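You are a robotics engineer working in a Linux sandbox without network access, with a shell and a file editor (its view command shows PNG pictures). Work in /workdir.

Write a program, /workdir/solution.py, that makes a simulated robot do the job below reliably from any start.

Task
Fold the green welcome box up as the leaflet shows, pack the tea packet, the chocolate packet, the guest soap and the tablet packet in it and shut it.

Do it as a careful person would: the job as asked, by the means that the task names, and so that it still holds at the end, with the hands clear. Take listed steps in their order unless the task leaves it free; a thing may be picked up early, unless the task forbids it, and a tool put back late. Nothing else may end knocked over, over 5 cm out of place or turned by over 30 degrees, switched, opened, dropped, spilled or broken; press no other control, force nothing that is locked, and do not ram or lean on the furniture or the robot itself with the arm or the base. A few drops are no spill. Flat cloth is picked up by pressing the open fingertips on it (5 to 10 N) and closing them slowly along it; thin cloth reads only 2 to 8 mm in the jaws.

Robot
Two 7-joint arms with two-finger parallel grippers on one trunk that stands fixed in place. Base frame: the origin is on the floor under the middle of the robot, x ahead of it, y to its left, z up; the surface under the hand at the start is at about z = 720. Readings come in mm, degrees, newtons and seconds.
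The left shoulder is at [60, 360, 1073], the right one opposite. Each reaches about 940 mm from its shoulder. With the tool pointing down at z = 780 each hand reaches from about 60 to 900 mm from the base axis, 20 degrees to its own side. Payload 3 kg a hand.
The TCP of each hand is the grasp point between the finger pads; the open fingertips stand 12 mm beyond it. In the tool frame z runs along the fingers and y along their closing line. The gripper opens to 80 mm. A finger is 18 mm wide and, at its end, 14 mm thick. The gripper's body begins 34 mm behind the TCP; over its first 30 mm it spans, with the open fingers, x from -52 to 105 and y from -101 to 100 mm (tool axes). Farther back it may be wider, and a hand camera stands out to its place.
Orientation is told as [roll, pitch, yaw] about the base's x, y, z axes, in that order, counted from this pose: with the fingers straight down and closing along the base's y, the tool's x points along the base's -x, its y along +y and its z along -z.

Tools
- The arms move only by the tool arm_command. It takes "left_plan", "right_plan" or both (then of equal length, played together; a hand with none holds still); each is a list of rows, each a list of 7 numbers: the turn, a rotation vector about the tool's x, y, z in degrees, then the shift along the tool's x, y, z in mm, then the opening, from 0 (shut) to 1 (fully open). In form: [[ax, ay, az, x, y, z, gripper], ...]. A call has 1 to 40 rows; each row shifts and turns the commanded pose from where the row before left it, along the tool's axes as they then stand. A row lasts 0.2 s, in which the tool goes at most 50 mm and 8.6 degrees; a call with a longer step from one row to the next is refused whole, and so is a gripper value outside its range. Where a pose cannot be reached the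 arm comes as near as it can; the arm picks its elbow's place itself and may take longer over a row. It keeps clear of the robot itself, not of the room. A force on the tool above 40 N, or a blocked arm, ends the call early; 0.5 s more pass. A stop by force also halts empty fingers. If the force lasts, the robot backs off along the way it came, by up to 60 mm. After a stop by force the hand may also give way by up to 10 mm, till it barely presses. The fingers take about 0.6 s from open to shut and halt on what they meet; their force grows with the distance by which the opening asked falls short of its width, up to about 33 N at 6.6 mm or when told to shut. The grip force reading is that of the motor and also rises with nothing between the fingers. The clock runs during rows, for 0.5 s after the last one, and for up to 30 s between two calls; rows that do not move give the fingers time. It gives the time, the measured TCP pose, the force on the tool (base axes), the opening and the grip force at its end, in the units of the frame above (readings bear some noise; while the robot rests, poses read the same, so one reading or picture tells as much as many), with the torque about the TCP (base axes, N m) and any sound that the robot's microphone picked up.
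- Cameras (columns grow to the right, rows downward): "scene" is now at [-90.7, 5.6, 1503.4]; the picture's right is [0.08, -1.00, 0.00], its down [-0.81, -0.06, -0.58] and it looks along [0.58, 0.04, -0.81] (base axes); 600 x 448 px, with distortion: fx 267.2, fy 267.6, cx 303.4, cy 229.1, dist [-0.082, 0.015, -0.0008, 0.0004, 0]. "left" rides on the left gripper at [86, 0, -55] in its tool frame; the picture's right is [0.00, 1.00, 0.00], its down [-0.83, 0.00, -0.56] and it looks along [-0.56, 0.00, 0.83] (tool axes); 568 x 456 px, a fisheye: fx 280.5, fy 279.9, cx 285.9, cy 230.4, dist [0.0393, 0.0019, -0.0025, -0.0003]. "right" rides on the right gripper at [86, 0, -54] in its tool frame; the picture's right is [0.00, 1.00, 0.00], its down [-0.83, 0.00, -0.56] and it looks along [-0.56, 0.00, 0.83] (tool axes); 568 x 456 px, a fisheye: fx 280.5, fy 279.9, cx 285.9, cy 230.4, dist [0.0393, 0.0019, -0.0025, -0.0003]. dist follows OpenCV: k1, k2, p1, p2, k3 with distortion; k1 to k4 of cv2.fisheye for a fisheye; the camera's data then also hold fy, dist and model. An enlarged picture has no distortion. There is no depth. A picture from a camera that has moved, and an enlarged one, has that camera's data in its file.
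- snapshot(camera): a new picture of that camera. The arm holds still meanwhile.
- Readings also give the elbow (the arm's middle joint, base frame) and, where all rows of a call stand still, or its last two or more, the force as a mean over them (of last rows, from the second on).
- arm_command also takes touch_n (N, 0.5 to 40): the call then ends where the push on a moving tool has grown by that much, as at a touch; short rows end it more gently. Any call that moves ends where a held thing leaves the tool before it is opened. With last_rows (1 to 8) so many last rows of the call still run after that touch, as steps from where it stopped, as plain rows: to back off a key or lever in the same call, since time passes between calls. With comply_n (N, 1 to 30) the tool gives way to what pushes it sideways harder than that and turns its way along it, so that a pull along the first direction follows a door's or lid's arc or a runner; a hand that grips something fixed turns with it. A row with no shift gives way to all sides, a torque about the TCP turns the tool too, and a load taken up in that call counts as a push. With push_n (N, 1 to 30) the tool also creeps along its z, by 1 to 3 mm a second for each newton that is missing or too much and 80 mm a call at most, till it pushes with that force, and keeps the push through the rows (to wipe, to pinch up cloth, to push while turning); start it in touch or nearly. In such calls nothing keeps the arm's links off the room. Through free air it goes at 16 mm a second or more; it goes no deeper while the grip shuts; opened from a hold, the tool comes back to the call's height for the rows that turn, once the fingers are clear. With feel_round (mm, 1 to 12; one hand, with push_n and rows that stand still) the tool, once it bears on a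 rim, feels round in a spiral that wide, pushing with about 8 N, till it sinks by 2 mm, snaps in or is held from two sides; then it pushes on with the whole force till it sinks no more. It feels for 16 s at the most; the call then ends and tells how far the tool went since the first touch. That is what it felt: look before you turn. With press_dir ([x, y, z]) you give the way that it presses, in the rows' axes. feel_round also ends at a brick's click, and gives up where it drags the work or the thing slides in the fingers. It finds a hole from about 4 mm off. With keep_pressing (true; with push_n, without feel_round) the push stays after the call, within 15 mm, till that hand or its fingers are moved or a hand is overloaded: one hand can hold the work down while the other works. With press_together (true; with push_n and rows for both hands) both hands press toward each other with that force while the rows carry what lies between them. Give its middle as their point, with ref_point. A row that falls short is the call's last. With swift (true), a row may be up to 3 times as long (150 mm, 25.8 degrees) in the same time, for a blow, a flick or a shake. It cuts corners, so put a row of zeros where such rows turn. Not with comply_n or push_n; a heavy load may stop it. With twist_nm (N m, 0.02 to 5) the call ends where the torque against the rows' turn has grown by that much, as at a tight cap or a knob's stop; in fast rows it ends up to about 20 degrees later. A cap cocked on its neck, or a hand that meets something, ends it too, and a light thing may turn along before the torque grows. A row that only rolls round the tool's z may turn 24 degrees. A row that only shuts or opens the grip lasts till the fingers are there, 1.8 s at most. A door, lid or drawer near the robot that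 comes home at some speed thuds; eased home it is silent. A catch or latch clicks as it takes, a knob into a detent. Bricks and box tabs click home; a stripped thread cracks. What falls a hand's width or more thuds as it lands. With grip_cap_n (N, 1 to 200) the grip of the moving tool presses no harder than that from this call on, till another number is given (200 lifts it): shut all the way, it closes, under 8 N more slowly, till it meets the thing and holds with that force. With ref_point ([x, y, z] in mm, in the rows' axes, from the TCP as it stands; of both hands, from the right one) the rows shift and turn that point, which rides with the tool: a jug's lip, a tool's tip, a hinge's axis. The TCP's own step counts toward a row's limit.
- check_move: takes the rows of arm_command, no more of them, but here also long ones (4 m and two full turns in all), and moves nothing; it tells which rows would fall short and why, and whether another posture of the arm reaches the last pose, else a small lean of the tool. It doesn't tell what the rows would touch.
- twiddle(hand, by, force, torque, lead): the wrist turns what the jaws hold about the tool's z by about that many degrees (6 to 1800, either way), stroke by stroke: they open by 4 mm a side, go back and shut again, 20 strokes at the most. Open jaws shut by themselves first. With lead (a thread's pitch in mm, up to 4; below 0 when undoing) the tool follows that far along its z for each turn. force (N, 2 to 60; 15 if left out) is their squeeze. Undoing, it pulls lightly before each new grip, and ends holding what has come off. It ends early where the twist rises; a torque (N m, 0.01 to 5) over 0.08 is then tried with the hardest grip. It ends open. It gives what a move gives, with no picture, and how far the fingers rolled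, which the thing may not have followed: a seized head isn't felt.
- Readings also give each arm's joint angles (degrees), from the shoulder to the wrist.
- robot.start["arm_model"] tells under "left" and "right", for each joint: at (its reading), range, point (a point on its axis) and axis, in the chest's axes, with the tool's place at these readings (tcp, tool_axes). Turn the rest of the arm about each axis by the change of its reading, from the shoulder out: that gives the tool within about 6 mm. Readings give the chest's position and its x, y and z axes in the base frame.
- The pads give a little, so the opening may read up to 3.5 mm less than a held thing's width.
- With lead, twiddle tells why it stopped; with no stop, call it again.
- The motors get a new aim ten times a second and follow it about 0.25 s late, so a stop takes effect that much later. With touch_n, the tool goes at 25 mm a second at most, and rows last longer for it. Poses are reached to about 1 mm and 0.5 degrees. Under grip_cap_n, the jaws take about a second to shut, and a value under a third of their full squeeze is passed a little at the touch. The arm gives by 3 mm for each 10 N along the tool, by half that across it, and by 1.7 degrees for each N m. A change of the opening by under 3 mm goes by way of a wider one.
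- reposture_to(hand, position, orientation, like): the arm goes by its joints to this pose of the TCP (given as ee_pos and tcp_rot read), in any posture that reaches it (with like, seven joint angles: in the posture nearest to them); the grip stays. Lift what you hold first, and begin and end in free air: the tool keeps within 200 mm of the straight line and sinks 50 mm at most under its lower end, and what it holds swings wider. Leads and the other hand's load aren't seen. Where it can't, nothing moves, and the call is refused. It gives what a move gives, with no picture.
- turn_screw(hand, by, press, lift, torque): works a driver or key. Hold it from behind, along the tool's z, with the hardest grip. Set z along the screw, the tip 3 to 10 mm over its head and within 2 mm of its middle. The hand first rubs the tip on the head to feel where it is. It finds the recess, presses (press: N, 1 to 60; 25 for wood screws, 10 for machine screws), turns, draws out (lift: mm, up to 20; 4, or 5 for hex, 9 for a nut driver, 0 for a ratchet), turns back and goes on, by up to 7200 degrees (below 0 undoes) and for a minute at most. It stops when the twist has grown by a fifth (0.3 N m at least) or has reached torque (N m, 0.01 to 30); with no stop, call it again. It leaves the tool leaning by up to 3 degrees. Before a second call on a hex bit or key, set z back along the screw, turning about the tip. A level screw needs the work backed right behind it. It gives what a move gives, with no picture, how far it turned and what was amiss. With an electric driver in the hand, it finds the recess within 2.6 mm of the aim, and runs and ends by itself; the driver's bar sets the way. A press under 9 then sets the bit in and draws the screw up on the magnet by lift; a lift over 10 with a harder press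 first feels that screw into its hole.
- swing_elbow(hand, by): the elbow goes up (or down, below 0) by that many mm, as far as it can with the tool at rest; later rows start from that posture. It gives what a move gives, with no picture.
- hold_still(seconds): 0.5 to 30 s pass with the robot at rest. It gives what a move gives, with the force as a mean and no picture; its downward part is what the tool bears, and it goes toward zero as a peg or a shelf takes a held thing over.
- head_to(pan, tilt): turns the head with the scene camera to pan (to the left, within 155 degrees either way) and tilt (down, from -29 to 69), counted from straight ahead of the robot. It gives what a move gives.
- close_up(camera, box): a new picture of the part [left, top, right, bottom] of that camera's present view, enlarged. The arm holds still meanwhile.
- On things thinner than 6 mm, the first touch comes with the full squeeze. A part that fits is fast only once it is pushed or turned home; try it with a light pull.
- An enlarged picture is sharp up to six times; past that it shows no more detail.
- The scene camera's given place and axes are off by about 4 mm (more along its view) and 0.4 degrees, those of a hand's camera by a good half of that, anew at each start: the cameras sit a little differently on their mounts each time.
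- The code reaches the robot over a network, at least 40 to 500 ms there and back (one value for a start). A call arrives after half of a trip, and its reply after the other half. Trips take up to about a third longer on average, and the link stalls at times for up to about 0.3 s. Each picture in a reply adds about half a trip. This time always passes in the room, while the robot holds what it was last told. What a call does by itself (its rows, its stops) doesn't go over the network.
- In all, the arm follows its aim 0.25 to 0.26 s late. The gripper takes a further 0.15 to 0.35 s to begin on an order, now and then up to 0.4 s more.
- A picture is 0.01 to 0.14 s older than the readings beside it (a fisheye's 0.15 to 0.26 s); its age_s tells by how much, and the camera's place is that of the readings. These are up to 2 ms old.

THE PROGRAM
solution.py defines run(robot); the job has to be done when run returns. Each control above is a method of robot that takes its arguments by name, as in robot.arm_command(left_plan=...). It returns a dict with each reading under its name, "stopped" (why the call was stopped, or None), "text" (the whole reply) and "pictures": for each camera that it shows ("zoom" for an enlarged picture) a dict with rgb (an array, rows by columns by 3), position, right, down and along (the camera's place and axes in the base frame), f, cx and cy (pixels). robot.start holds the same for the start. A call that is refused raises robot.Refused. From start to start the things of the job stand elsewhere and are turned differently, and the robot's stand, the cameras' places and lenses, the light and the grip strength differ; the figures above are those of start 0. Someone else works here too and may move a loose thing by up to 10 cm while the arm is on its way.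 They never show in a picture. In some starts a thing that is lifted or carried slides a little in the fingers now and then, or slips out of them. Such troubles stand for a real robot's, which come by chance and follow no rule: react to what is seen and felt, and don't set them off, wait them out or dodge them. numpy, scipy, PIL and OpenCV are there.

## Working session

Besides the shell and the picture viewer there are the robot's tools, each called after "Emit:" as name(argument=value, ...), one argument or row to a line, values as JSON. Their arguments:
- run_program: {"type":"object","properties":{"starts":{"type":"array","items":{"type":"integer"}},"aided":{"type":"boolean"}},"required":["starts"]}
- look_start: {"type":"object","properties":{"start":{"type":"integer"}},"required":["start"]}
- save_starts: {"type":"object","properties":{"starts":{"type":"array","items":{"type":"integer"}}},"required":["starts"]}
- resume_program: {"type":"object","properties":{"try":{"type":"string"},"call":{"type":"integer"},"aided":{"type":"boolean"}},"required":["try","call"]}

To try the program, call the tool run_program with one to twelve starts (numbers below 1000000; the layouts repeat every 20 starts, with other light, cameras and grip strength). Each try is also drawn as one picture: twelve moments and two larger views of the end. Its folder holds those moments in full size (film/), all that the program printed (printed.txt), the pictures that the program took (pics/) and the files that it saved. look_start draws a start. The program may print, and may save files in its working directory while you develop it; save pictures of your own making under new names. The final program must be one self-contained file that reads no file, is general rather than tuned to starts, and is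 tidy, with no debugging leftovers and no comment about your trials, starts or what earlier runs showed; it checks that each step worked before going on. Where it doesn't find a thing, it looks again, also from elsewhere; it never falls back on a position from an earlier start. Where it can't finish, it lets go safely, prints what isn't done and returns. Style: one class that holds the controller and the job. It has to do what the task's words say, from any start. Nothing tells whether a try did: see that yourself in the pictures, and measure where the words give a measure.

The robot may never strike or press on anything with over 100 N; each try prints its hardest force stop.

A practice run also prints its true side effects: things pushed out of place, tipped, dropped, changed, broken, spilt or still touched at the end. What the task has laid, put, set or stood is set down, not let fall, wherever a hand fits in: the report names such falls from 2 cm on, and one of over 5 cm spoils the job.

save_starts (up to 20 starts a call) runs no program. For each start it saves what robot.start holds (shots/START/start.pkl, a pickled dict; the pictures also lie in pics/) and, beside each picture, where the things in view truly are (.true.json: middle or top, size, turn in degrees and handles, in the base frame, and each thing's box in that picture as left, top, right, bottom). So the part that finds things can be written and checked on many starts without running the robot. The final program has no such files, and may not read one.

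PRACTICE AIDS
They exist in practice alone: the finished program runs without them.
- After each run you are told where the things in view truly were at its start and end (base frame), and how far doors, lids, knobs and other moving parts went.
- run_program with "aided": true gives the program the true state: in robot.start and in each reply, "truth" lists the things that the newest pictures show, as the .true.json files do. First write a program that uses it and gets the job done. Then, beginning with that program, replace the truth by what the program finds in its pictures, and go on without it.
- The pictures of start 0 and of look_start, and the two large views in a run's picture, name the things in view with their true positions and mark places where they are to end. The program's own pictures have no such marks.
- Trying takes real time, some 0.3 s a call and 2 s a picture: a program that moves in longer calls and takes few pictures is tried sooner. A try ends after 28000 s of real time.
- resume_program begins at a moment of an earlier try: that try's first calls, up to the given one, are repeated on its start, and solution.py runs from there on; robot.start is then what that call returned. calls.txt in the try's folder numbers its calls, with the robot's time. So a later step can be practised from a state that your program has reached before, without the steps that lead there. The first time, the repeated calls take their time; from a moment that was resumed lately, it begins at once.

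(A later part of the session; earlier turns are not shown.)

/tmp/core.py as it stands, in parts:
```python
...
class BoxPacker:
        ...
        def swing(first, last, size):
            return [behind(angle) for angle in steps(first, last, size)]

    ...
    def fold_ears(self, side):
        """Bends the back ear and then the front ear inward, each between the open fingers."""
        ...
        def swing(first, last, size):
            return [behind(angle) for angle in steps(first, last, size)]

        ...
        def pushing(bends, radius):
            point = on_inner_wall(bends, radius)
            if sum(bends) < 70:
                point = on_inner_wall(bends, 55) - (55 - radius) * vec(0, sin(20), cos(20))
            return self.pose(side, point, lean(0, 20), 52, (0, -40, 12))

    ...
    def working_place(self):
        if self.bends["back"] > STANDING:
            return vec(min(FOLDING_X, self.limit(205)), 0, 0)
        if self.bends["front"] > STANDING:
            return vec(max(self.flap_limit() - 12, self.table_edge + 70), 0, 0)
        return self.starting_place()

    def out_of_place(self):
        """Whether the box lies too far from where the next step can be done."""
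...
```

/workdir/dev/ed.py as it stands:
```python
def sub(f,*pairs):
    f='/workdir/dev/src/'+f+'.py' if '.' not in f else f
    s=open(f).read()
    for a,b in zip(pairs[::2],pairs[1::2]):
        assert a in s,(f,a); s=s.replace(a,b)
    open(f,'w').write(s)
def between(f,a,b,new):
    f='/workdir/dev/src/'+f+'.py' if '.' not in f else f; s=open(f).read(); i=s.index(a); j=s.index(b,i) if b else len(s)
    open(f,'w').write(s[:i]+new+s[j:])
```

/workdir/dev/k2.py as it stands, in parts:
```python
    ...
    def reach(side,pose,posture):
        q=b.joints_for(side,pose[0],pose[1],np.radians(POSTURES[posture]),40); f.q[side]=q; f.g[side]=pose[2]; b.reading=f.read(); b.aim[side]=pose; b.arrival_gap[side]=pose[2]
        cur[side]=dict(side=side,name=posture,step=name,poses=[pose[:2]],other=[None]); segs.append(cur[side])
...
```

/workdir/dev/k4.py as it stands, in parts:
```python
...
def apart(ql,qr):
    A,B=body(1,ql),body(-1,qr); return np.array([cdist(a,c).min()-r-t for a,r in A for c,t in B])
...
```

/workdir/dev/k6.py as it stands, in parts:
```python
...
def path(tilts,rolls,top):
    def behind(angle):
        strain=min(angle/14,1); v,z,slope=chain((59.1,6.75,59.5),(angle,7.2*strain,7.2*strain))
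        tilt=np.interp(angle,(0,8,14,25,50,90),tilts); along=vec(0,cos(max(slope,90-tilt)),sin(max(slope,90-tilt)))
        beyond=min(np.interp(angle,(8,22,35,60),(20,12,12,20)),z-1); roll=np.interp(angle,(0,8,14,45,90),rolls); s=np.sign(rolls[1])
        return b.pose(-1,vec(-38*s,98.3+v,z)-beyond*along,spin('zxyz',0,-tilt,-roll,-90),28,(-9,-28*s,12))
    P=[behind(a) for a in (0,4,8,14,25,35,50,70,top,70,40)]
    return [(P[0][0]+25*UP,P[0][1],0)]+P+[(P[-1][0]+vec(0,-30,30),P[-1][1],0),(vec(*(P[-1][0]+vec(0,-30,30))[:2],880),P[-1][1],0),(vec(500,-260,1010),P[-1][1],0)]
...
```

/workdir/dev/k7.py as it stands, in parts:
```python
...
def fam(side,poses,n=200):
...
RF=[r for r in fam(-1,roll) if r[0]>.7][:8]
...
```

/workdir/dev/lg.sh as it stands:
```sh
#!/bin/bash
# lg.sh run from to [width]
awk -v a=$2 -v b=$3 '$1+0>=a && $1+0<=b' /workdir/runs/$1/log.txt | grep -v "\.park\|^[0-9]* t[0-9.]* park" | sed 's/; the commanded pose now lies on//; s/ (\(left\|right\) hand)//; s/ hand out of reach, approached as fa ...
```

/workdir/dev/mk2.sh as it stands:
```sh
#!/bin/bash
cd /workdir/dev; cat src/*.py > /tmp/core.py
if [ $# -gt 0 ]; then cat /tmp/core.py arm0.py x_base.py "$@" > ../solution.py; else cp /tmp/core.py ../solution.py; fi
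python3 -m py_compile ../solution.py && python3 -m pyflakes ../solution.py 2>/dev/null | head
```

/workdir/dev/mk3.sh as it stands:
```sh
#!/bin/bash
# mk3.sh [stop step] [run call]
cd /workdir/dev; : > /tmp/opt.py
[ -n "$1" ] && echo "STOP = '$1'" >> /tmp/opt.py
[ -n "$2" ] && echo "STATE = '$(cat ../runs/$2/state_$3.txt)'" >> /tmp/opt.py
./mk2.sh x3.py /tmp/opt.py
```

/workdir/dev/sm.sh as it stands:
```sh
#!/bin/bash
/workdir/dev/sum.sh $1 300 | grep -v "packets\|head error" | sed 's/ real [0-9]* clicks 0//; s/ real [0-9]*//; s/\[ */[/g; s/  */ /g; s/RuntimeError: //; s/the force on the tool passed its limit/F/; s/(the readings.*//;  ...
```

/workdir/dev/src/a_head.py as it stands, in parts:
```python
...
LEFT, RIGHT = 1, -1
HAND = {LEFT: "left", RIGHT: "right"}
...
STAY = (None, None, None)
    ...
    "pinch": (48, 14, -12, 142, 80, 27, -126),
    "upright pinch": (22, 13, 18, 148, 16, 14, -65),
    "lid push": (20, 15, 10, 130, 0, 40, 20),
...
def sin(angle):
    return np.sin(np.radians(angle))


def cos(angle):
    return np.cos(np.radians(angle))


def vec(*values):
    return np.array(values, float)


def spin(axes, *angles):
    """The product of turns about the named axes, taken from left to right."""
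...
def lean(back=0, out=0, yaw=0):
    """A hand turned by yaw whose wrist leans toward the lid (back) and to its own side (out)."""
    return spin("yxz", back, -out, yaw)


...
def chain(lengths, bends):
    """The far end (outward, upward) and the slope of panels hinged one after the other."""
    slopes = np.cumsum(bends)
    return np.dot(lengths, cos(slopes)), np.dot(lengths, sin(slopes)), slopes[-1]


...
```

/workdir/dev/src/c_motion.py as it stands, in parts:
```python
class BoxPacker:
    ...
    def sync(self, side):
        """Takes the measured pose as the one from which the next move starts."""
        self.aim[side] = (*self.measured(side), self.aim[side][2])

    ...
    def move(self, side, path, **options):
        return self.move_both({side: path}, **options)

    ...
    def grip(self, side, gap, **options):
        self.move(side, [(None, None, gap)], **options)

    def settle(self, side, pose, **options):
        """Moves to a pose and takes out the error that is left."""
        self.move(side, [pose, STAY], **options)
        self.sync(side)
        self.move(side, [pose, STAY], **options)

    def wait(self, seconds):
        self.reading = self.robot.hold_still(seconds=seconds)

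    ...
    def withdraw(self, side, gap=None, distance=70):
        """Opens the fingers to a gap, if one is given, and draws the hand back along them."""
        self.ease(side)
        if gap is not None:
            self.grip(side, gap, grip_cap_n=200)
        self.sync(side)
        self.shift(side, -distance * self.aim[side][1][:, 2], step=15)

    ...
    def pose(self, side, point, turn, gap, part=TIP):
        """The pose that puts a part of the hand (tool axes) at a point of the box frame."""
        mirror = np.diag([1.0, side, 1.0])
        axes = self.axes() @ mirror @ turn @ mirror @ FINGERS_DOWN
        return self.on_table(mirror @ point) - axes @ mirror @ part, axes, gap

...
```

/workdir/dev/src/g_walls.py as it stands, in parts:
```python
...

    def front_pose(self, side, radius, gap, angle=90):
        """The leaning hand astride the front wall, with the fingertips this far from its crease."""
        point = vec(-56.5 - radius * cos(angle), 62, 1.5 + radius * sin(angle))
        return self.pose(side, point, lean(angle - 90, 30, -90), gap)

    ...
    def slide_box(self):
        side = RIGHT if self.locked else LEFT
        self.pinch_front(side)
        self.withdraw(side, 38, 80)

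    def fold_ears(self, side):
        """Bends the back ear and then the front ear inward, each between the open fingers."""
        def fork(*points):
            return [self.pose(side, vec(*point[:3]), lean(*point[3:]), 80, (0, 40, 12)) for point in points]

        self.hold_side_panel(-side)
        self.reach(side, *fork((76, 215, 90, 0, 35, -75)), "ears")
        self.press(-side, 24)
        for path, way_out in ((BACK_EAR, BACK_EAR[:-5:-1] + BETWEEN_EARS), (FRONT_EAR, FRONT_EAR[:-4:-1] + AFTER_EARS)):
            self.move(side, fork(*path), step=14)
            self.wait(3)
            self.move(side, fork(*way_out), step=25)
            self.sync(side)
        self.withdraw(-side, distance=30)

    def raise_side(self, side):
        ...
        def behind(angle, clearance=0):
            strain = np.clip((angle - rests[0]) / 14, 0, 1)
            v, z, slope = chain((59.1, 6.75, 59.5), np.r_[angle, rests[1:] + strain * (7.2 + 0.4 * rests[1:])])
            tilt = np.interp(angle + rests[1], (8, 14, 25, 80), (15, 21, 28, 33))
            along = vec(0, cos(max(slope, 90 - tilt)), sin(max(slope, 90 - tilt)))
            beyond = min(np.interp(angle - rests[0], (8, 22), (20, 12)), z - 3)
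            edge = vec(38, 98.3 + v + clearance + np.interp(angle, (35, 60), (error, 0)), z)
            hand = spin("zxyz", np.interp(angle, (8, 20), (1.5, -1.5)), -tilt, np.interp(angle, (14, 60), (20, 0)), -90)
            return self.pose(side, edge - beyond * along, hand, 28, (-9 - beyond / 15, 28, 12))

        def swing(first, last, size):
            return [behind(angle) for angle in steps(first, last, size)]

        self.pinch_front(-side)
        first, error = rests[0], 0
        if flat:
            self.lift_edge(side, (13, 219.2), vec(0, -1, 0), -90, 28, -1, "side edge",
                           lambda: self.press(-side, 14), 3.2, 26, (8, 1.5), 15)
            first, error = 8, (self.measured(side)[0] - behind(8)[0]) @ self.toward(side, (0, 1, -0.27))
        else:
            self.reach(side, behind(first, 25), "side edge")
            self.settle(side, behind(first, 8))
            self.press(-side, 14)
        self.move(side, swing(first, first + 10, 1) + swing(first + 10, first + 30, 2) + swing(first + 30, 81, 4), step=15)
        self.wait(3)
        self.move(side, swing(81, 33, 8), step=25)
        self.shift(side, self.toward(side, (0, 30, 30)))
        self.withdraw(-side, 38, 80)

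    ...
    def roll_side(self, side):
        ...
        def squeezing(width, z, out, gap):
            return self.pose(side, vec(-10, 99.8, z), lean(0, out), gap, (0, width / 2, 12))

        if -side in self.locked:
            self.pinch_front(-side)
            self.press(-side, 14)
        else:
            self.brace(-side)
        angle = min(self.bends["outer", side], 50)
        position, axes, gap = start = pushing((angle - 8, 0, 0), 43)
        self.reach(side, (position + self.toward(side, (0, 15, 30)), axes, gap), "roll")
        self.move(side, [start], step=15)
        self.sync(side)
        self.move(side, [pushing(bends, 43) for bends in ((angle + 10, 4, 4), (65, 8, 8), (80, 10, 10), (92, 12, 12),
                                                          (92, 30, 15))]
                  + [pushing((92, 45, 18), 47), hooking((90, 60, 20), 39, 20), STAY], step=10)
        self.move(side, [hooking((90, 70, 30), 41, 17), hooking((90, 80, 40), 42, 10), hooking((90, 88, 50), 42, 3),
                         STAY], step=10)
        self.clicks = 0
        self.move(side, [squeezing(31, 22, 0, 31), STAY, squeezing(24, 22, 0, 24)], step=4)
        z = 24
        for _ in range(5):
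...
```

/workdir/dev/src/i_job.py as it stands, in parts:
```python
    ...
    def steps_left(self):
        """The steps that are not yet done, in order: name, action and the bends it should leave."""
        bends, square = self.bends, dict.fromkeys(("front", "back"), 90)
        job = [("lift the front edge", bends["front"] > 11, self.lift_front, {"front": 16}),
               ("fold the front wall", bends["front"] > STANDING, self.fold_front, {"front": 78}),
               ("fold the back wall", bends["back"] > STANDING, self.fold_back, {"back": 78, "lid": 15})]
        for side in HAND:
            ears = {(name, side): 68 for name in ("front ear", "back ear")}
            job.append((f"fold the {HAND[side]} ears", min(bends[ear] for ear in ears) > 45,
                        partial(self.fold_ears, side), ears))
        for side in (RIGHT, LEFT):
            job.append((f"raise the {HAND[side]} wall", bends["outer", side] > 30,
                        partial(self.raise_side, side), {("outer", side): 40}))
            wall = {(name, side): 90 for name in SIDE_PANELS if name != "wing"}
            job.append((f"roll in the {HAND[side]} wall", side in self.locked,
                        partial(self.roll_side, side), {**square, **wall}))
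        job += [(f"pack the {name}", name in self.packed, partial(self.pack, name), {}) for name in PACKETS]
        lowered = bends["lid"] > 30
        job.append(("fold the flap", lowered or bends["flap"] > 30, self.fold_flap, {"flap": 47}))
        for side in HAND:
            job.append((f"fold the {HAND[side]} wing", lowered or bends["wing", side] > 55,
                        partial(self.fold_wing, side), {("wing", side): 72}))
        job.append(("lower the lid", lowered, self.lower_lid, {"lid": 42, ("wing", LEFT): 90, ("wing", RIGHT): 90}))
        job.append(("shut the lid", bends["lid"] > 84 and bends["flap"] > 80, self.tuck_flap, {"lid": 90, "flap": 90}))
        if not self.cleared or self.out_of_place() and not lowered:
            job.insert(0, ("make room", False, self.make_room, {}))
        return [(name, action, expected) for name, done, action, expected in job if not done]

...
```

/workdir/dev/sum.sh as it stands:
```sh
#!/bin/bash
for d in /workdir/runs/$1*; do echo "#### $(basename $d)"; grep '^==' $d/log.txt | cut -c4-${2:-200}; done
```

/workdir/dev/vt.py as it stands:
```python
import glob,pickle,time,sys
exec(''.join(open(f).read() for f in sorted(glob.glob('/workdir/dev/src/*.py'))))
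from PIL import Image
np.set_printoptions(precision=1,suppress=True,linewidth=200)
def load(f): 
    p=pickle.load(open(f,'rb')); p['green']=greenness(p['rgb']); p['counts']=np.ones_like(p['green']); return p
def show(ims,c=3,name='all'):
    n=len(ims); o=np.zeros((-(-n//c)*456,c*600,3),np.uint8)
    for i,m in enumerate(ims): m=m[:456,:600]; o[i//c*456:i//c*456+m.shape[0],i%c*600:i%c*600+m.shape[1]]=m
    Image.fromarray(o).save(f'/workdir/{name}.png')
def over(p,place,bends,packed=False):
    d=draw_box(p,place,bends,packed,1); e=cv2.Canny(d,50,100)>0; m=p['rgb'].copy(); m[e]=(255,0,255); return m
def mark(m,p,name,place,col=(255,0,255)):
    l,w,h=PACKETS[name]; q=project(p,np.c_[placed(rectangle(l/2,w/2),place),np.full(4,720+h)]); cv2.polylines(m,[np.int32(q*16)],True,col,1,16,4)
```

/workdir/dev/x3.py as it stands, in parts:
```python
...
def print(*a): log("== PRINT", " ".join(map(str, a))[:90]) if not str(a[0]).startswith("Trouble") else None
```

```bash
cd /workdir/dev; cat > k8.py <<'E'
from k7 import *
def raise_path():
    def behind(angle):
        strain=min(angle/14,1); v,z,slope=chain((59.1,6.75,59.5),(angle,7.2*strain,7.2*strain))
        tilt=np.interp(angle,(0,8,14,25,80),(0,15,21,28,33)); along=vec(0,cos(max(slope,90-tilt)),sin(max(slope,90-tilt)))
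        beyond=min(np.interp(angle,(8,22,55,80),(20,12,12,42)),z-1); roll=np.interp(angle,(0,8,14,50),(0,20,20,0))
        return b.pose(-1,vec(np.interp(angle,(45,72),(38,-15)),98.3+v,z)-beyond*along,spin('xyz',-tilt,roll,-90),28,(-9,28,12))
    return [behind(a) for a in (0,4,8,14,25,35,50,60,70,80,90,102)]
SF=[r for r in fam(-1,raise_path()) if r[0]>.7][:6]
for r in RF: print('roll %.2f'%r[0],r[1])
for r in SF: print('raise %.2f'%r[0],r[1])
for out,v in ((30,62),(35,58)):
    F=fam(1,[b.pose(1,vec(-56.5-r*cos(a),v,r*sin(a)),lean(a-90,out,90),0) for a,r in ((76,100),(76,30),(68,30),(93.5,26))])
    print('out',out)
    for s,t,qs in F[:6]:
        print('  %.2f'%s,t,[round(min(apart(qs[-1],x).min() for x in r[2][::2])) for r in RF],[round(min(apart(qs[-5],x).min() for x in r[2][::2])) for r in SF])
E
OMP_NUM_THREADS=1 python3 k8.py 505 & OMP_NUM_THREADS=1 python3 k8.py 468 > /tmp/k468.txt; wait; echo; cat /tmp/k468.txt
```

```text
roll 1.20 [24,19,-12,143,60,27,-43] sv 0.26/0.28 m31(j4)/26 e178-383
roll 1.20 [-13,19,24,145,42,18,-31] sv 0.24/0.25 m29(j4)/26 e224-368
roll 1.20 [70,34,-58,141,80,48,-52] sv 0.38/0.18 m33(j4)/29 e85-257
roll 1.20 [90,75,-78,141,102,86,-52] sv 0.53/0.54 m15(j2)/24 e34-65
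roll 1.20 [-33,23,40,147,22,14,-17] sv 0.26/0.25 m27(j4)/26 e244-414
roll 1.20 [43,21,-30,142,67,33,-47] sv 0.29/0.28 m32(j4)/26 e146-414
roll 1.20 [6,18,6,144,53,23,-39] sv 0.24/0.26 m30(j4)/26 e203-358
roll 1.20 [84,55,-72,140,93,68,-54] sv 0.48/0.47 m31(j2)/31 e46-121
raise 1.20 [44,34,-21,135,45,17,-107] sv 0.27/0.23 m32(j4)/31 e212-418
raise 1.20 [75,50,-50,132,76,37,-124] sv 0.37/0.37 m32(j4)/35 e108-206
raise 1.20 [8,31,5,138,-14,11,-64] sv 0.31/0.30 m25(j4)/31 e321-437
raise 1.20 [87,65,-61,131,88,53,-127] sv 0.45/0.45 m32(j4)/34 e61-129
raise 1.20 [60,40,-35,133,62,25,-118] sv 0.30/0.14 m32(j4)/32 e164-281
raise 1.13 [28,31,-8,138,21,12,-90] sv 0.23/0.29 m31(j4)/31 e262-377
out 30
  1.20 [112,37,-68,147,117,43,35] sv 0.37/0.23 m25(j5)/13 e78-229 [-21, 17, -60, -46, 35, -41, -1, -62] [95, 54, 101, 17, 78, 113]
  1.03 [73,17,-30,143,116,22,21] sv 0.24/0.13 m24(j5)/9 e151-445 [11, 46, -31, -39, 63, -6, 28, -39] [119, 73, 134, 54, 96, 124]
  1.02 [50,15,-7,142,117,16,16] sv 0.20/0.17 m20(j5)/10 e192-410 [14, 48, -31, -39, 64, -6, 32, -39] [136, 95, 146, 67, 119, 141]
  0.83 [26,16,17,141,119,11,9] sv 0.17/0.15 m16(j5)/12 e227-357 [11, 46, -34, -42, 61, -9, 29, -42] [136, 96, 148, 68, 121, 148]
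  0.73 [89,20,-46,144,115,27,25] sv 0.28/0.11 m25(j5)/9 e122-458 [6, 40, -32, -40, 58, -10, 22, -40] [105, 61, 119, 42, 84, 115]
  0.55 [131,90,-78,152,134,85,61] sv 0.47/0.43 m7(j2)/9 e38-71 [-27, -3, -61, -86, 11, -39, -15, -85] [127, 91, 128, 58, 116, 141]
out 35
  1.20 [47,15,-7,143,119,22,12] sv 0.24/0.21 m23(j5)/11 e203-412 [36, 71, -9, -17, 80, 16, 54, -17] [151, 111, 162, 83, 136, 157]
  1.20 [62,15,-21,144,118,25,14] sv 0.27/0.18 m24(j5)/10 e177-440 [34, 68, -10, -18, 80, 16, 50, -18] [145, 98, 161, 81, 122, 146]
  1.20 [111,37,-68,147,120,49,31] sv 0.40/0.25 m23(j5)/14 e79-223 [-7, 30, -53, -35, 48, -27, 12, -53] [107, 66, 115, 24, 89, 125]
  1.09 [29,15,11,142,120,19,8] sv 0.22/0.20 m21(j5)/12 e233-373 [36, 71, -9, -17, 80, 17, 54, -17] [151, 111, 164, 83, 136, 163]
  0.92 [14,17,26,141,121,15,4] sv 0.18/0.18 m18(j5)/13 e256-335 [35, 69, -10, -19, 80, 15, 53, -19] [152, 112, 167, 85, 137, 164]
  0.79 [129,87,-77,153,137,86,57] sv 0.46/0.41 m9(j2)/11 e36-66 [-17, 6, -56, -93, 19, -32, -7, -82] [136, 97, 136, 57, 123, 152]

roll 1.20 [73,29,-58,147,81,43,-54] sv 0.32/0.11 m27(j4)/21 e94-299
roll 1.20 [96,74,-79,147,103,86,-53] sv 0.52/0.52 m16(j2)/25 e39-62
roll 1.20 [86,43,-70,147,90,58,-55] sv 0.42/0.36 m27(j4)/24 e62-158
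roll 1.20 [49,18,-34,148,72,31,-50] sv 0.26/0.22 m26(j4)/19 e145-439
roll 1.15 [-41,22,48,154,22,10,-17] sv 0.23/0.15 m20(j4)/19 e240-425
roll 1.14 [31,15,-17,149,66,26,-48] sv 0.23/0.26 m25(j4)/19 e173-403
roll 1.06 [-28,18,39,152,40,13,-30] sv 0.21/0.22 m22(j4)/20 e229-389
roll 1.05 [4,15,10,150,58,20,-42] sv 0.21/0.23 m24(j4)/20 e206-353
raise 1.20 [79,48,-49,137,79,35,-127] sv 0.34/0.34 m27(j4)/28 e108-219
raise 1.20 [91,62,-61,137,90,51,-128] sv 0.40/0.44 m26(j4)/30 e60-138
raise 1.20 [62,37,-33,139,65,21,-120] sv 0.26/0.11 m27(j4)/25 e167-282
raise 1.03 [27,29,-6,144,22,8,-90] sv 0.21/0.25 m26(j4)/24 e265-401
raise 0.97 [10,29,4,145,-15,7,-61] sv 0.27/0.25 m19(j4)/24 e316-452
raise 0.81 [18,28,-1,145,3,7,-75] sv 0.16/0.26 m24(j4)/24 e292-400
out 30
  1.20 [128,51,-76,153,123,54,43] sv 0.41/0.38 m20(j5)/14 e68-170 [-80, -62, -75, -60, 20, -40, 9, -13] [66, 11, 92, 126, 103, 115]
  1.20 [135,75,-78,156,130,73,56] sv 0.47/0.45 m16(j5)/13 e42-97 [-71, -85, -83, -49, 10, -37, 1, -17] [86, 43, 112, 136, 119, 133]
  1.10 [69,13,-22,147,124,18,14] sv 0.22/0.13 m17(j5)/9 e168-435 [-25, -34, -33, -3, 62, 12, 61, 37] [85, 67, 109, 136, 147, 132]
  0.98 [50,12,-5,146,126,15,9] sv 0.20/0.16 m13(j5)/10 e196-407 [-23, -33, -31, -1, 62, 16, 62, 40] [98, 69, 124, 151, 148, 146]
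  0.84 [34,13,11,145,128,12,5] sv 0.17/0.15 m10(j5)/11 e219-373 [-23, -32, -31, -1, 62, 16, 62, 41] [98, 70, 124, 153, 151, 146]
  0.78 [88,16,-41,148,122,22,19] sv 0.25/0.10 m19(j5)/8 e135-451 [-27, -36, -35, -6, 63, 7, 55, 31] [68, 48, 93, 123, 130, 117]
out 35
  1.20 [125,47,-75,153,126,56,37] sv 0.41/0.36 m18(j5)/13 e70-180 [-65, -50, -69, -43, 37, -23, 26, 3] [69, 25, 99, 135, 114, 123]
  1.19 [47,12,-4,147,126,21,6] sv 0.24/0.19 m16(j5)/10 e208-410 [0, -10, -9, 21, 80, 39, 80, 63] [114, 85, 139, 166, 165, 161]
  1.09 [116,32,-69,152,124,44,28] sv 0.36/0.17 m19(j5)/9 e88-253 [-46, -26, -44, -24, 55, -6, 45, 22] [69, 28, 95, 130, 119, 121]
  1.02 [133,73,-77,156,133,75,51] sv 0.47/0.43 m12(j5)/12 e41-95 [-70, -83, -92, -45, 19, -30, 9, -10] [92, 41, 119, 147, 127, 140]
  0.97 [17,13,25,145,130,16,-1] sv 0.19/0.18 m12(j5)/12 e252-341 [3, -6, -5, 25, 81, 43, 81, 67] [115, 88, 141, 168, 171, 162]
  0.89 [72,13,-28,148,125,25,11] sv 0.27/0.15 m19(j5)/9 e166-451 [-4, -13, -12, 17, 80, 31, 80, 56] [96, 79, 120, 147, 163, 144]
```

```bash
cd /workdir/dev; cp -r src src_092; cat > /tmp/e.py <<'E'
import sys; sys.path.insert(0,'/workdir/dev')
from ed import *
sub('a_head','''    "upright pinch":''','''    "inward pinch": (55, 14, -10, 144, 120, 17, 14),
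    "upright pinch":''')
between('g_walls','    def front_pose(','    def fold_ears(','''    def is_raised(self, side):
        return self.bends["outer", side] > 15 and side not in self.locked

    def front_pose(self, side, radius, gap, angle=90):
        """The leaning hand astride the front wall, with the fingertips this far from its crease.

        Its camera points inward where a raised side wall leaves no room outside."""
        point = vec(-56.5 - radius * cos(angle), 62, 1.5 + radius * sin(angle))
        return self.pose(side, point, lean(angle - 90, 30, 90 if self.is_raised(side) else -90), gap)

    def pinch_front(self, side, angle=90):
        """Takes the box by its front wall, held at this angle, and sets it square at its working place."""
        radius = 47 if self.packed else 37
        self.place[:2] -= 45 * (cos(self.bends["front"]) - cos(angle)) * self.axes()[:2, 0]
        self.reach(side, self.front_pose(side, 100, 38, angle), "inward pinch" if self.is_raised(side) else "pinch")
        self.move(side, [self.front_pose(side, radius + 8, 38, angle), STAY], step=15)
        self.sync(side)
        self.move(side, [self.front_pose(side, radius, 38, angle), STAY], step=15)
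        self.grip(side, 0, grip_cap_n=200)
        if not 1 < self.gap(side) < 5:
            raise RuntimeError("the front wall is not between the fingers")
        self.place = self.working_place()
        self.settle(side, self.front_pose(side, radius, 0, angle), step=12, turn=4)

    def slide_box(self):
        self.pinch_front(LEFT)
        self.withdraw(LEFT, 38, 80)

''')
sub('g_walls','''            beyond = min(np.interp(angle - rests[0], (8, 22), (20, 12)), z - 3)
            edge = vec(38, 98.3 + v + clearance + np.interp(angle, (35, 60), (error, 0)), z)
            hand = spin("zxyz", np.interp(angle, (8, 20), (1.5, -1.5)), -tilt, np.interp(angle, (14, 60), (20, 0)), -90)
''','''            beyond = min(np.interp(angle - rests[0], (8, 22), (20, 12)) + np.interp(angle, (55, 78), (0, 32)), z - 3)
            edge = vec(np.interp(angle, (46, 62), (38, -15)), 98.3 + v + clearance + np.interp(angle, (35, 60), (error, 0)), z)
            hand = spin("zxyz", np.interp(angle, (8, 20), (1.5, -1.5)), -tilt, np.interp(angle, (14, 50), (20, 0)), -90)
''','''        self.pinch_front(-side)
        first, error''','''        self.pinch_front(-side, 90 if self.locked else 70)
        first, error''','''        self.move(side, swing(first, first + 10, 1) + swing(first + 10, first + 30, 2) + swing(first + 30, 81, 4), step=15)
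        self.wait(3)
        self.move(side, swing(81, 33, 8), step=25)
''','''        self.move(side, swing(first, first + 10, 1) + swing(first + 10, first + 30, 2) + swing(first + 30, 78, 4), step=15)
        for a in (84, 90, 96, 102):
            self.move(side, swing(a - 6, a, 3) + [STAY], step=15)
        self.wait(3)
        self.move(side, swing(102, 33, 7), step=25)
''','''        self.pinch_front(side)
        self.move(side, [self.front_pose(side, 36, 0, 82), STAY], step=3, turn=4)
''','''        self.pinch_front(side, 74)
        self.move(side, [self.front_pose(side, 37, 0, 82), STAY], step=3, turn=4)
''','''        angle = min(self.bends["outer", side], 50)
        position, axes, gap = start = pushing((angle - 8, 0, 0), 43)''','''        angle = np.clip(self.bends["outer", side] - 20, 26, 40)
        position, axes, gap = start = pushing((angle, 0, 0), 43)''','''((angle + 10, 4, 4), (65, 8, 8),''','''((angle + 9, 1, 1), (50, 4, 4), (65, 8, 8),''')
sub('i_job','''        for side in (RIGHT, LEFT):
            job.append((f"raise the {HAND[side]} wall", bends["outer", side] > 30,
                        partial(self.raise_side, side), {("outer", side): 40}))
            wall =''','''        movable = not all(done for _, done, _, _ in job)
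        for side in (LEFT, RIGHT):
            job.append((f"raise the {HAND[side]} wall", bends["outer", side] > (28 if self.locked else 40),
                        partial(self.raise_side, side), {("outer", side): 48}))
        for side in (RIGHT, LEFT):
            wall =''','''self.out_of_place() and not lowered:''','''movable and self.out_of_place():''')
E
python3 /tmp/e.py; ./mk2.sh; python3 dry.py; OMP_NUM_THREADS=1 python3 k2.py 505 "pinch,inward pinch,side edge" 2; ./mk3.sh 'pack' 091_start25 233
```

```text
    staging right [ 426.  -20. 1010.] [ -39.   43.   88.  117.  -25.   78. -117.]
lift the front edge -378 {'wr': 230, 'el': -433, 'm1': (14, 4), 'm-1': (26, 4), 'err': 0, 'fast': 9, 'rows': 109}
fold the front wall -299 {'wr': 261, 'el': -368, 'm1': (0, 1), 'm-1': (13, 4), 'err': 59, 'fast': 31, 'rows': 84}
fold the back wall -299 {'wr': 352, 'el': -368, 'm1': (19, 4), 'm-1': (13, 4), 'err': 0, 'fast': 12, 'rows': 146}
make room -368 {'wr': 508, 'el': -368, 'm1': (12, 4), 'm-1': (26, 4), 'err': 0, 'fast': 17, 'rows': 39}
fold the left ears -297 {'wr': 383, 'el': -368, 'm1': (22, 4), 'm-1': (26, 4), 'err': 0, 'fast': 11, 'rows': 108}
fold the right ears -233 {'wr': 383, 'el': -409, 'm1': (26, 4), 'm-1': (22, 4), 'err': 0, 'fast': 11, 'rows': 108}
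raise the left wall -248 {'wr': 395, 'el': -439, 'm1': (26, 4), 'm-1': (7, 4), 'err': 0, 'fast': 27, 'rows': 140}
raise the right wall -332 {'wr': 395, 'el': -390, 'm1': (7, 4), 'm-1': (26, 4), 'err': 0, 'fast': 27, 'rows': 140}
roll in the right wall -277 {'wr': 260, 'el': -438, 'm1': (9, 4), 'm-1': (25, 4), 'err': 0, 'fast': 21, 'rows': 173}
roll in the left wall -261 {'wr': 262, 'el': -421, 'm1': (25, 4), 'm-1': (21, 4), 'err': 0, 'fast': 14, 'rows': 116}
pack the tea packet -368 {'wr': 348, 'el': -368, 'm1': (25, 4), 'm-1': (26, 4), 'err': 0, 'fast': 6, 'rows': 48}
pack the chocolate packet -368 {'wr': 352, 'el': -368, 'm1': (25, 4), 'm-1': (26, 4), 'err': 0, 'fast': 6, 'rows': 45}
pack the guest soap -251 {'wr': 353, 'el': -396, 'm1': (26, 4), 'm-1': (25, 4), 'err': 0, 'fast': 6, 'rows': 48}
pack the tablet packet -253 {'wr': 356, 'el': -396, 'm1': (26, 4), 'm-1': (25, 4), 'err': 0, 'fast': 6, 'rows': 45}
fold the flap -268 {'wr': 433, 'el': -421, 'm1': (23, 4), 'm-1': (21, 4), 'err': 0, 'fast': 12, 'rows': 73}
fold the left wing -268 {'wr': 406, 'el': -421, 'm1': (26, 4), 'm-1': (21, 4), 'err': 0, 'fast': 12, 'rows': 72}
fold the right wing -323 {'wr': 277, 'el': -368, 'm1': (11, 4), 'm-1': (26, 4), 'err': 0, 'fast': 10, 'rows': 87}
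lower the lid -281 {'wr': 541, 'el': -372, 'm1': (23, 4), 'm-1': (23, 4), 'err': 0, 'fast': 8, 'rows': 54}
shut the lid -339 {'wr': 300, 'el': -424, 'm1': (15, 4), 'm-1': (26, 4), 'err': 0, 'fast': 20, 'rows': 87}
## raise the left wall | pinch right
 now  0.51 [54,15,-11,142,134,16,-183]      sv 0.214/0.135 margin  22(j7)/  8(j4) elbow y 203..417 z1324 j6 16
      0.61 [34,15,8,140,138,13,-191]        sv 0.188/0.143 margin  12(j7)/  9(j4) elbow y 235..376 z1324 j6 13
      0.51 [55,15,-12,142,134,17,-183]      sv 0.215/0.134 margin  22(j7)/  8(j4) elbow y 202..418 z1324 j6 17
## raise the left wall | side edge left
 now  1.17 [34,28,-14,140,21,13,-82]        sv 0.234/0.283 margin  30(j4)/ 30(j4) elbow y 254..385 z1295 j6 12
      1.30 [52,32,-29,137,45,19,-98]        sv 0.269/0.159 margin  31(j4)/ 31(j4) elbow y 202..440 z1287 j6 17
      1.24 [37,28,-16,139,26,14,-85]        sv 0.248/0.278 margin  30(j4)/ 31(j4) elbow y 244..393 z1295 j6 12
## raise the right wall | inward pinch left
 now  0.50 [56,15,-14,142,134,17,-2]        sv 0.217/0.131 margin  26(j4)/  7(j4) elbow y 200..421 z1323 j6 17
      0.75 [10,19,30,138,148,8,-26]         sv 0.165/0.102 margin  13(j5)/ 11(j4) elbow y 270..310 z1316 j6 8
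      0.62 [32,16,10,140,139,13,-12]        sv 0.186/0.141 margin  22(j5)/  9(j4) elbow y 239..370 z1323 j6 13
```

Emit:
resume_program(
  try="091_start25",
  call=233,
  aided=true,
)

```text
start 25: the program ran to its end; ended at 908 s after 138 calls; force stops 0; side effects: none; picture: runs/093_start25/film.png
truly, at the start (base frame, mm): green welcome box middle [442.0, 71.0, 721.0], turned -75.0 degrees; tea packet middle [597.0, 321.0, 731.0], turned -56.0 degrees; green welcome box inside top [446.0, 72.0, 723.0], turned -75.0 degrees; chocolate packet middle [723.0, 310.0, 728.0], turned 63.0 degrees; guest soap middle [610.0, -280.0, 729.0], turned 101.0 degrees; tablet packet middle [581.0, -175.0, 729.0], turned 103.0 degrees; welcome box leaflet middle [859.0, -75.0, 853.0], turned -101.0 degrees; green welcome box left back ear middle [493.0, 208.0, 721.0], turned to 0.0 degrees (shut 90.0, open 0.0); green welcome box left wall top middle [400.0, 226.0, 721.0], turned to 0.0 degrees (shut 90.0, open 0.0); green welcome box left outer wall middle [409.0, 194.0, 721.0], turned to -0.0 degrees (shut 90.0, open 0.0); green welcome box left inner wall middle [392.0, 257.0, 721.0], turned to 0.0 degrees (shut 90.0, open 0.0); green welcome box left lid wing middle [579.0, 220.0, 721.0], turned to 0.0 degrees (shut 90.0, open 0.0); green welcome box right lid wing middle [636.0, 10.0, 721.0], turned to 0.0 degrees (shut 90.0, open 0.0); green welcome box right inner wall middle [492.0, -116.0, 721.0], turned to 0.0 degrees (shut 90.0, open 0.0); green welcome box back wall middle [525.0, 93.0, 721.0], turned to -0.0 degrees (shut 90.0, open 0.0); green welcome box right back ear middle [555.0, -23.0, 721.0], turned to 0.0 degrees (shut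 90.0, open 0.0)
truly, at the end (base frame, mm): green welcome box middle [504.0, 2.0, 721.0], turned -90.0 degrees; tea packet middle [590.0, 335.0, 731.0], turned 0.0 degrees; green welcome box inside top [508.0, 2.0, 723.0], turned -90.0 degrees; chocolate packet middle [723.0, 310.0, 728.0], turned 63.0 degrees; guest soap middle [593.0, -335.0, 729.0], turned 0.0 degrees; tablet packet middle [505.0, -335.0, 729.0], turned 0.0 degrees; green welcome box left lid wing middle [558.0, 111.0, 836.0], turned to -1.3 degrees (shut 90.0, open 0.0); green welcome box right lid wing middle [559.0, -106.0, 836.0], turned to 0.3 degrees (shut 90.0, open 0.0); green welcome box left wall top middle [504.0, 97.0, 781.0], turned to 83.1 degrees (shut 90.0, open 0.0); green welcome box right wall top middle [505.0, -93.0, 781.0], turned to 84.7 degrees (shut 90.0, open 0.0); green welcome box tuck flap middle [552.0, 2.0, 916.0], turned to 1.0 degrees (shut 90.0, open 0.0); green welcome box left outer wall middle [504.0, 100.0, 751.0], turned to 89.6 degrees (shut 90.0, open 0.0); green welcome box left front ear middle [472.0, 97.0, 750.0], turned to 89.5 degrees (shut 90.0, open 0.0); green welcome box right outer wall middle [505.0, -97.0, 751.0], turned to 89.5 degrees (shut 90.0, open 0.0); green welcome box right front ear middle [473.0, -94.0, 750.0], turned to 89.5 degrees (shut 90.0, open 0.0); green welcome box left inner wall middle [504.0, 93.0, 752.0], turned to 96.1 degrees (shut 90.0, open 0.0)
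truly, parts that move: green welcome box left back ear turns from 90 (shut) to 0 (open) degrees: 0 at the start, 0 to 118.2 on the way, 89.5 at the end; green welcome box left wall top turns from 90 (shut) to 0 (open) degrees: 0 at the start, -0.3 to 99.4 on the way, 83.1 at the end; green welcome box left outer wall turns from 90 (shut) to 0 (open) degrees: -0 at the start, -0 to 100 on the way, 89.6 at the end; green welcome box left inner wall turns from 90 (shut) to 0 (open) degrees: 0 at the start, 0 to 110.3 on the way, 96.1 at the end; green welcome box left lid wing turns from 90 (shut) to 0 (open) degrees: 0 at the start, -1.4 to 0 on the way, -1.3 at the end; green welcome box right lid wing turns from 90 (shut) to 0 (open) degrees: 0 at the start, 0 to 0.8 on the way, 0.3 at the end; green welcome box right inner wall turns from 90 (shut) to 0 (open) degrees: 0 at the start, 0 to 109.9 on the way, 94.5 at the end; green welcome box back wall turns from 90 (shut) to 0 (open) degrees: -0 at the start, -0 to 88.8 on the way, 88.6 at the end
```

```bash
cd /workdir/dev; ./sm.sh 093; ./lg.sh 093_start25 14 30 190; echo; ./lg.sh 093_start25 64 104 200
```

```text
#### 093_start25
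 see [467.1 -0.2 0.3] err [1.1 0.8 0.3] front 67/?, back 72/?, Lfronte 79/76, Lbackea 81/77, Rfronte 77/76, Rbackea 81/77
raise the left wall #1 t0 | see [509.2 -0.6 -0.6] err [2.2 0.4 0.4] back 67/?, Louter 53/55, Rbackea 85/77
raise the right wall #35 t672 | see [507.5 0.7 0.4] err [1.5 0.7 0.4] Router 53/55
roll in the right wall #69 t748 | see [511.8 2.7 -0.2] err [1.8 -0.3 0.8] front 90/?, back 90/?, Lfronte 85/88, Lbackea 88/?, Louter 48/49, Rfronte 90/90, Rbackea 90/?, Router 92/90, Rtop 91/85, Rinner 91/?
roll in the left wall #110 t839 clicks 2 | see [506.2 2.9 0.5] err [2.2 0.9 0.5] Lfronte 90/90, Louter 92/90, Ltop 90/83, Linner 90/96
pack the tea packet #138 t908 clicks 2 |END t908
14 press r[-68.5 -61.6 35.7] F[-4 -3 15] g2.9 frwa:70 lebaea:77 lefrea:76 ribaea:77 rifrea:76 B(506,0,0)
15 lift_edge l[11 233.9 1.7] F[0 0 0] g28.1 frwa:70 lebaea:77 lefrea:76 ribaea:77 rifrea:76 B(506,0,0)
16 lift_edge l[11 233.4 1.7] F[1 3 -1] g27.8 frwa:70 lebaea:77 lefrea:76 ribaea:77 rifrea:76 B(506,0,0)
17 lift_edge l[11 233.3 1.5] F[1 2 0] g27.8 frwa:70 lebaea:77 lefrea:76 ribaea:77 rifrea:76 B(506,0,0)
18 lift_edge l[10 227.6 14.8] F[0 1 0] g27.8 frwa:70 lebaea:77 lefrea:76 leinwa:5 leouwa:7 lewato:5 ribaea:77 rifrea:76 B(506,0,0)
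19 lift_edge l[10.4 226.9 15.2] F[0 0 0] g28.3 frwa:70 lebaea:77 lefrea:76 leinwa:5 leouwa:7 lewato:5 ribaea:77 rifrea:76 B(506,0,-1)
20 t641.7 raise_side l[-42.4 121.3 73.1] F[1 0 0] g28.3 frwa:69 lebaea:85 lefrea:85 leinwa:3 leouwa:79 lewato:4 ribaea:77 rifrea:76 B(507,0,-1)
21 t643.1 raise_side l[-42.9 112.6 74.3] F[0 1 0] g28.3 frwa:70 lebaea:87 lefrea:88 leinwa:3 leouwa:85 lewato:4 ribaea:77 rifrea:76 B(507,0,-1)
22 t644.5 raise_side l[-42.8 104.7 74.9] F[1 0 0] g28.3 frwa:70 lebaea:91 lefrea:91 leinwa:3 leouwa:91 lewato:4 ribaea:77 rifrea:76 B(507,0,-1)
23 t646.0 raise_side l[-42.4 95.9 73.8] F[0 0 1] g28.3 frwa:69 lebaea:107 lefrea:107 leinwa:4 leouwa:96 lewato:7 ribaea:77 rifrea:76 B(507,-1,-1)
24 t647.4 raise_side l[-42.3 88.8 71.9] F[-1 4 3] g28.2 frwa:69 lebaea:118 lefrea:120 leinwa:8 leouwa:99 lewato:14 ribaea:77 rifrea:76 B(507,-1,-1)
25 wait frwa:69 lebaea:116 lefrea:123 leinwa:8 leouwa:100 lewato:12 ribaea:77 rifrea:76 B(507,-1,-1)
26 t654.4 raise_side l[10 198.8 68.8] F[0 0 0] g28.2 frwa:69 lebaea:77 lefrea:76 leouwa:55 ribaea:77 rifrea:76 B(507,-1,-1)
27 t655.6 raise_side l[9.8 226.8 99.3] F[0 -1 0] g28.2 frwa:69 leouwa:55 ribaea:77 rifrea:76 B(507,-1,-1)
28 ease r[-67.5 -61.5 35.4] F[-1 0 3] g2.9 frwa:70 leouwa:55 ribaea:77 rifrea:76 B(507,-1,-1)
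29 withdraw r[-67.6 -61.6 34.5] F[0 0 0] g37.7 frwa:69 leouwa:55 ribaea:77 rifrea:76 B(507,-1,-1)
30 withdraw r[-91.3 -101.1 98.3] F[0 0 0] g37.7 frwa:69 lebaea:77 leouwa:55 ribaea:77 rifrea:76 B(507,-1,-1)

64 withdraw l[-92.2 100.2 100.2] F[-1 0 0] g38.0 frwa:70 lefrea:76 leouwa:55 ribaea:77 riouwa:55 B(506,0,0)
69 close_up scene look_at_box.look_at_box
70 reposture l[420.2 189.4 1009.8] F[-1 0 0] g38.0 J[36 -30 -13 165 40 23 74] lebaea:77 lefrea:76 leouwa:55 B(506,0,0)
71 reach l[-83.2 62.3 98.6] F[0 0 0] g38.0 J[66 15 -23 143 122 19 13] bawa:63 frwa:70 lebaea:77 lefrea:76 leouwa:55 li:6 rifrea:76 B(506,0,0)
72 pinch_front l[-68.5 62.1 45.1] F[0 1 0] g38.0 bawa:63 frwa:70 lebaea:77 lefrea:76 leouwa:55 li:6 rifrea:76 B(506,0,0)
73 pinch_front l[-67.1 61.7 37.2] F[0 0 0] g38.0 bawa:63 frwa:70 lebaea:77 lefrea:76 leouwa:55 li:6 rifrea:76 B(506,0,0)
74 pinch_front l[-66.8 61.9 38.1] F[0 1 3] g2.7 bawa:64 frwa:74 lebaea:77 lefrea:76 leouwa:54 li:6 rifrea:76 B(504,0,1)
75 pinch_front l[-67.5 62.4 38 ] F[0 2 2] g2.7 bawa:64 frwa:74 lebaea:77 lefrea:76 leouwa:54 li:6 rifrea:76 B(505,0,0)
76 pinch_front l[-66.5 62 38.1] F[-2 0 6] g2.7 bawa:64 frwa:74 lebaea:77 lefrea:76 leouwa:54 li:6 rifrea:76 B(505,0,0)
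77 brace l[-62 62 39.2] F[-1 0 8] g2.7 bawa:64 frwa:81 lebaea:77 lefrea:80 leouwa:52 li:6 rifrea:80 B(506,0,0)
78 brace l[-62.3 62.3 39.2] F[0 0 0] g7.6 bawa:64 frwa:77 lebaea:77 lefrea:77 leouwa:52 li:6 rifrea:77 B(507,0,0)
79 brace l[-60 61.5 25.5] F[-2 0 0] g7.5 STOP 13: F touch bawa:64 frwa:74 lebaea:77 lefrea:76 leouwa:52 li:6 rifrea:76 B(509,0,-1)
80 brace l[-59.5 61.6 26.2] F[1 -1 2] g2.5 bawa:65 frwa:82 lebaea:77 lefrea:80 leouwa:50 li:6 rifrea:80 B(506,1,0)
81 reposture r[559.6 -250.3 1009.8] F[0 -1 0] g27.6 J[12 -2 0 130 0 51 12] bawa:65 frwa:82 lebaea:77 lefrea:80 leouwa:50 li:6 rifrea:80 B(505,1,0)
82 reach r[59.6 -199.8 260.5] F[0 -1 0] g0.2 J[14 2 3 128 0 50 18] bawa:65 frwa:82 lebaea:77 lefrea:80 leouwa:50 li:6 rifrea:80 B(505,1,0)
83 brace r[160.3 -51.3 190.3] F[1 0 -1] g0.2 bawa:65 frwa:82 lebaea:77 lefrea:80 leouwa:50 li:6 B(505,1,0)
84 brace r[53.3 -49.6 195.3] F[0 1 0] g0.2 bawa:88 frwa:82 lebaea:85 lefrea:80 leouwa:50 li:8 B(505,1,0)
85 brace l[-54.3 61.8 27.9] F[-2 -1 4] g2.5 bawa:88 frwa:91 lebaea:85 lefrea:88 leouwa:50 li:9 B(506,1,0,t1)
86 press l[-53.9 61.7 26.5] F[-4 2 13] g2.5 bawa:88 frwa:91 lebaea:85 lefrea:88 leouwa:50 li:9 B(507,1,0)
87 brace r[100.4 -49.8 194.7] F[0 1 -1] g0.2 bawa:88 frwa:91 lebaea:85 lefrea:88 leouwa:50 li:7 B(508,1,1)
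88 brace r[0.6 -200.1 259.7] F[-1 1 0] g0.2 bawa:88 frwa:92 lebaea:85 lefrea:88 leouwa:50 li:7 rifrea:88 B(508,1,1)
90 reposture r[470.5 -289.2 1009.6] F[-1 -1 1] g0.2 J[11 -18 -1 148 0 50 10] bawa:88 frwa:92 lebaea:85 lefrea:88 leouwa:50 li:7 rifrea:88 B(508,1,0)
91 reposture r[495.2 -260 1009.9] F[1 0 0] g0.2 J[-43 -19 48 142 42 58 -22] bawa:88 frwa:91 lebaea:85 lefrea:88 leouwa:50 li:7 rifrea:88 B(508,1,0)
92 reach r[-10 -248.7 70.1] F[1 1 0] g52.0 J[-34 23 42 147 19 14 -13] bawa:89 frwa:91 lebaea:85 lefrea:88 leouwa:50 B(508,1,1)
93 t804.0 roll_side r[-9.5 -233.6 40.4] F[0 1 1] g52.0 bawa:89 frwa:91 lebaea:85 lefrea:88 leouwa:50 riouwa:50 B(508,1,0)
94 t809.8 roll_side r[-9.9 -77.9 65.7] F[0 0 2] g47.6 frwa:91 lefrea:88 leouwa:50 ribaea:90 rifrea:90 riinwa:11 riouwa:90 riwato:64 B(508,1,1)
95 t811.8 roll_side r[-9.7 -81.3 31 ] F[0 1 2] g37.4 frwa:91 lebaea:85 lefrea:88 leouwa:50 ribaea:89 rifrea:89 riinwa:40 riouwa:88 riwato:98 B(508,1,0)
96 t813.6 roll_side r[-9.3 -87.9 23.1] F[0 2 2] g23.2 frwa:91 lebaea:85 lefrea:88 leouwa:50 ribaea:89 rifrea:90 riinwa:62 riouwa:89 riwato:98 B(508,1,1)
97 t816.1 roll_side r[-9.2 -93.5 26.5] F[-1 -4 1] g9.1 frwa:91 lebaea:85 lefrea:88 leouwa:49 ribaea:90 rifrea:90 riinwa:110 riouwa:90 riwato:70 B(509,2,0)
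98 t817.5 roll_side r[-9.6 -93.7 26.5] F[2 -2 2] g9.3 frwa:91 lebaea:85 lefrea:88 leouwa:49 ribaea:90 rifrea:90 riinwa:109 riouwa:90 riwato:71 B(508,2,0)
99 t820.3 roll_side r[-8.6 -93.1 16 ] F[-6 -7 28] g9.4 heard: click, click frwa:91 lebaea:85 lefrea:88 leouwa:49 ribaea:90 rifrea:90 riinwa:96 riouwa:90 riwato:84 B(508,2,0)
100 t821.7 roll_side r[-8.7 -93.2 16 ] F[2 -2 4] g9.4 frwa:91 lebaea:85 lefrea:88 leouwa:49 ribaea:90 rifrea:90 riinwa:95 riouwa:90 riwato:85 B(508,2,0)
101 withdraw r[-9 -93.2 16.2] F[0 0 0] g48.7 frwa:91 lebaea:85 lefrea:88 leouwa:49 ribaea:90 rifrea:90 riinwa:94 riouwa:90 riwato:85 B(509,2,0)
102 withdraw r[-9.8 -94.3 83.7] F[0 0 0] g48.7 frwa:91 lefrea:88 leouwa:49 ribaea:90 rifrea:90 riinwa:94 riouwa:90 riwato:85 B(509,2,1)
103 ease l[-53.2 61.2 28 ] F[3 1 4] g2.5 frwa:91 lefrea:88 leouwa:49 ribaea:90 rifrea:90 riinwa:94 riouwa:90 riwato:85 B(508,1,1,t1)
104 withdraw l[-53.2 61.2 28 ] F[0 0 1] g35.7 frwa:91 lefrea:88 leouwa:49 ribaea:90 rifrea:90 riinwa:94 riouwa:90 riwato:85 B(509,2,0)
```

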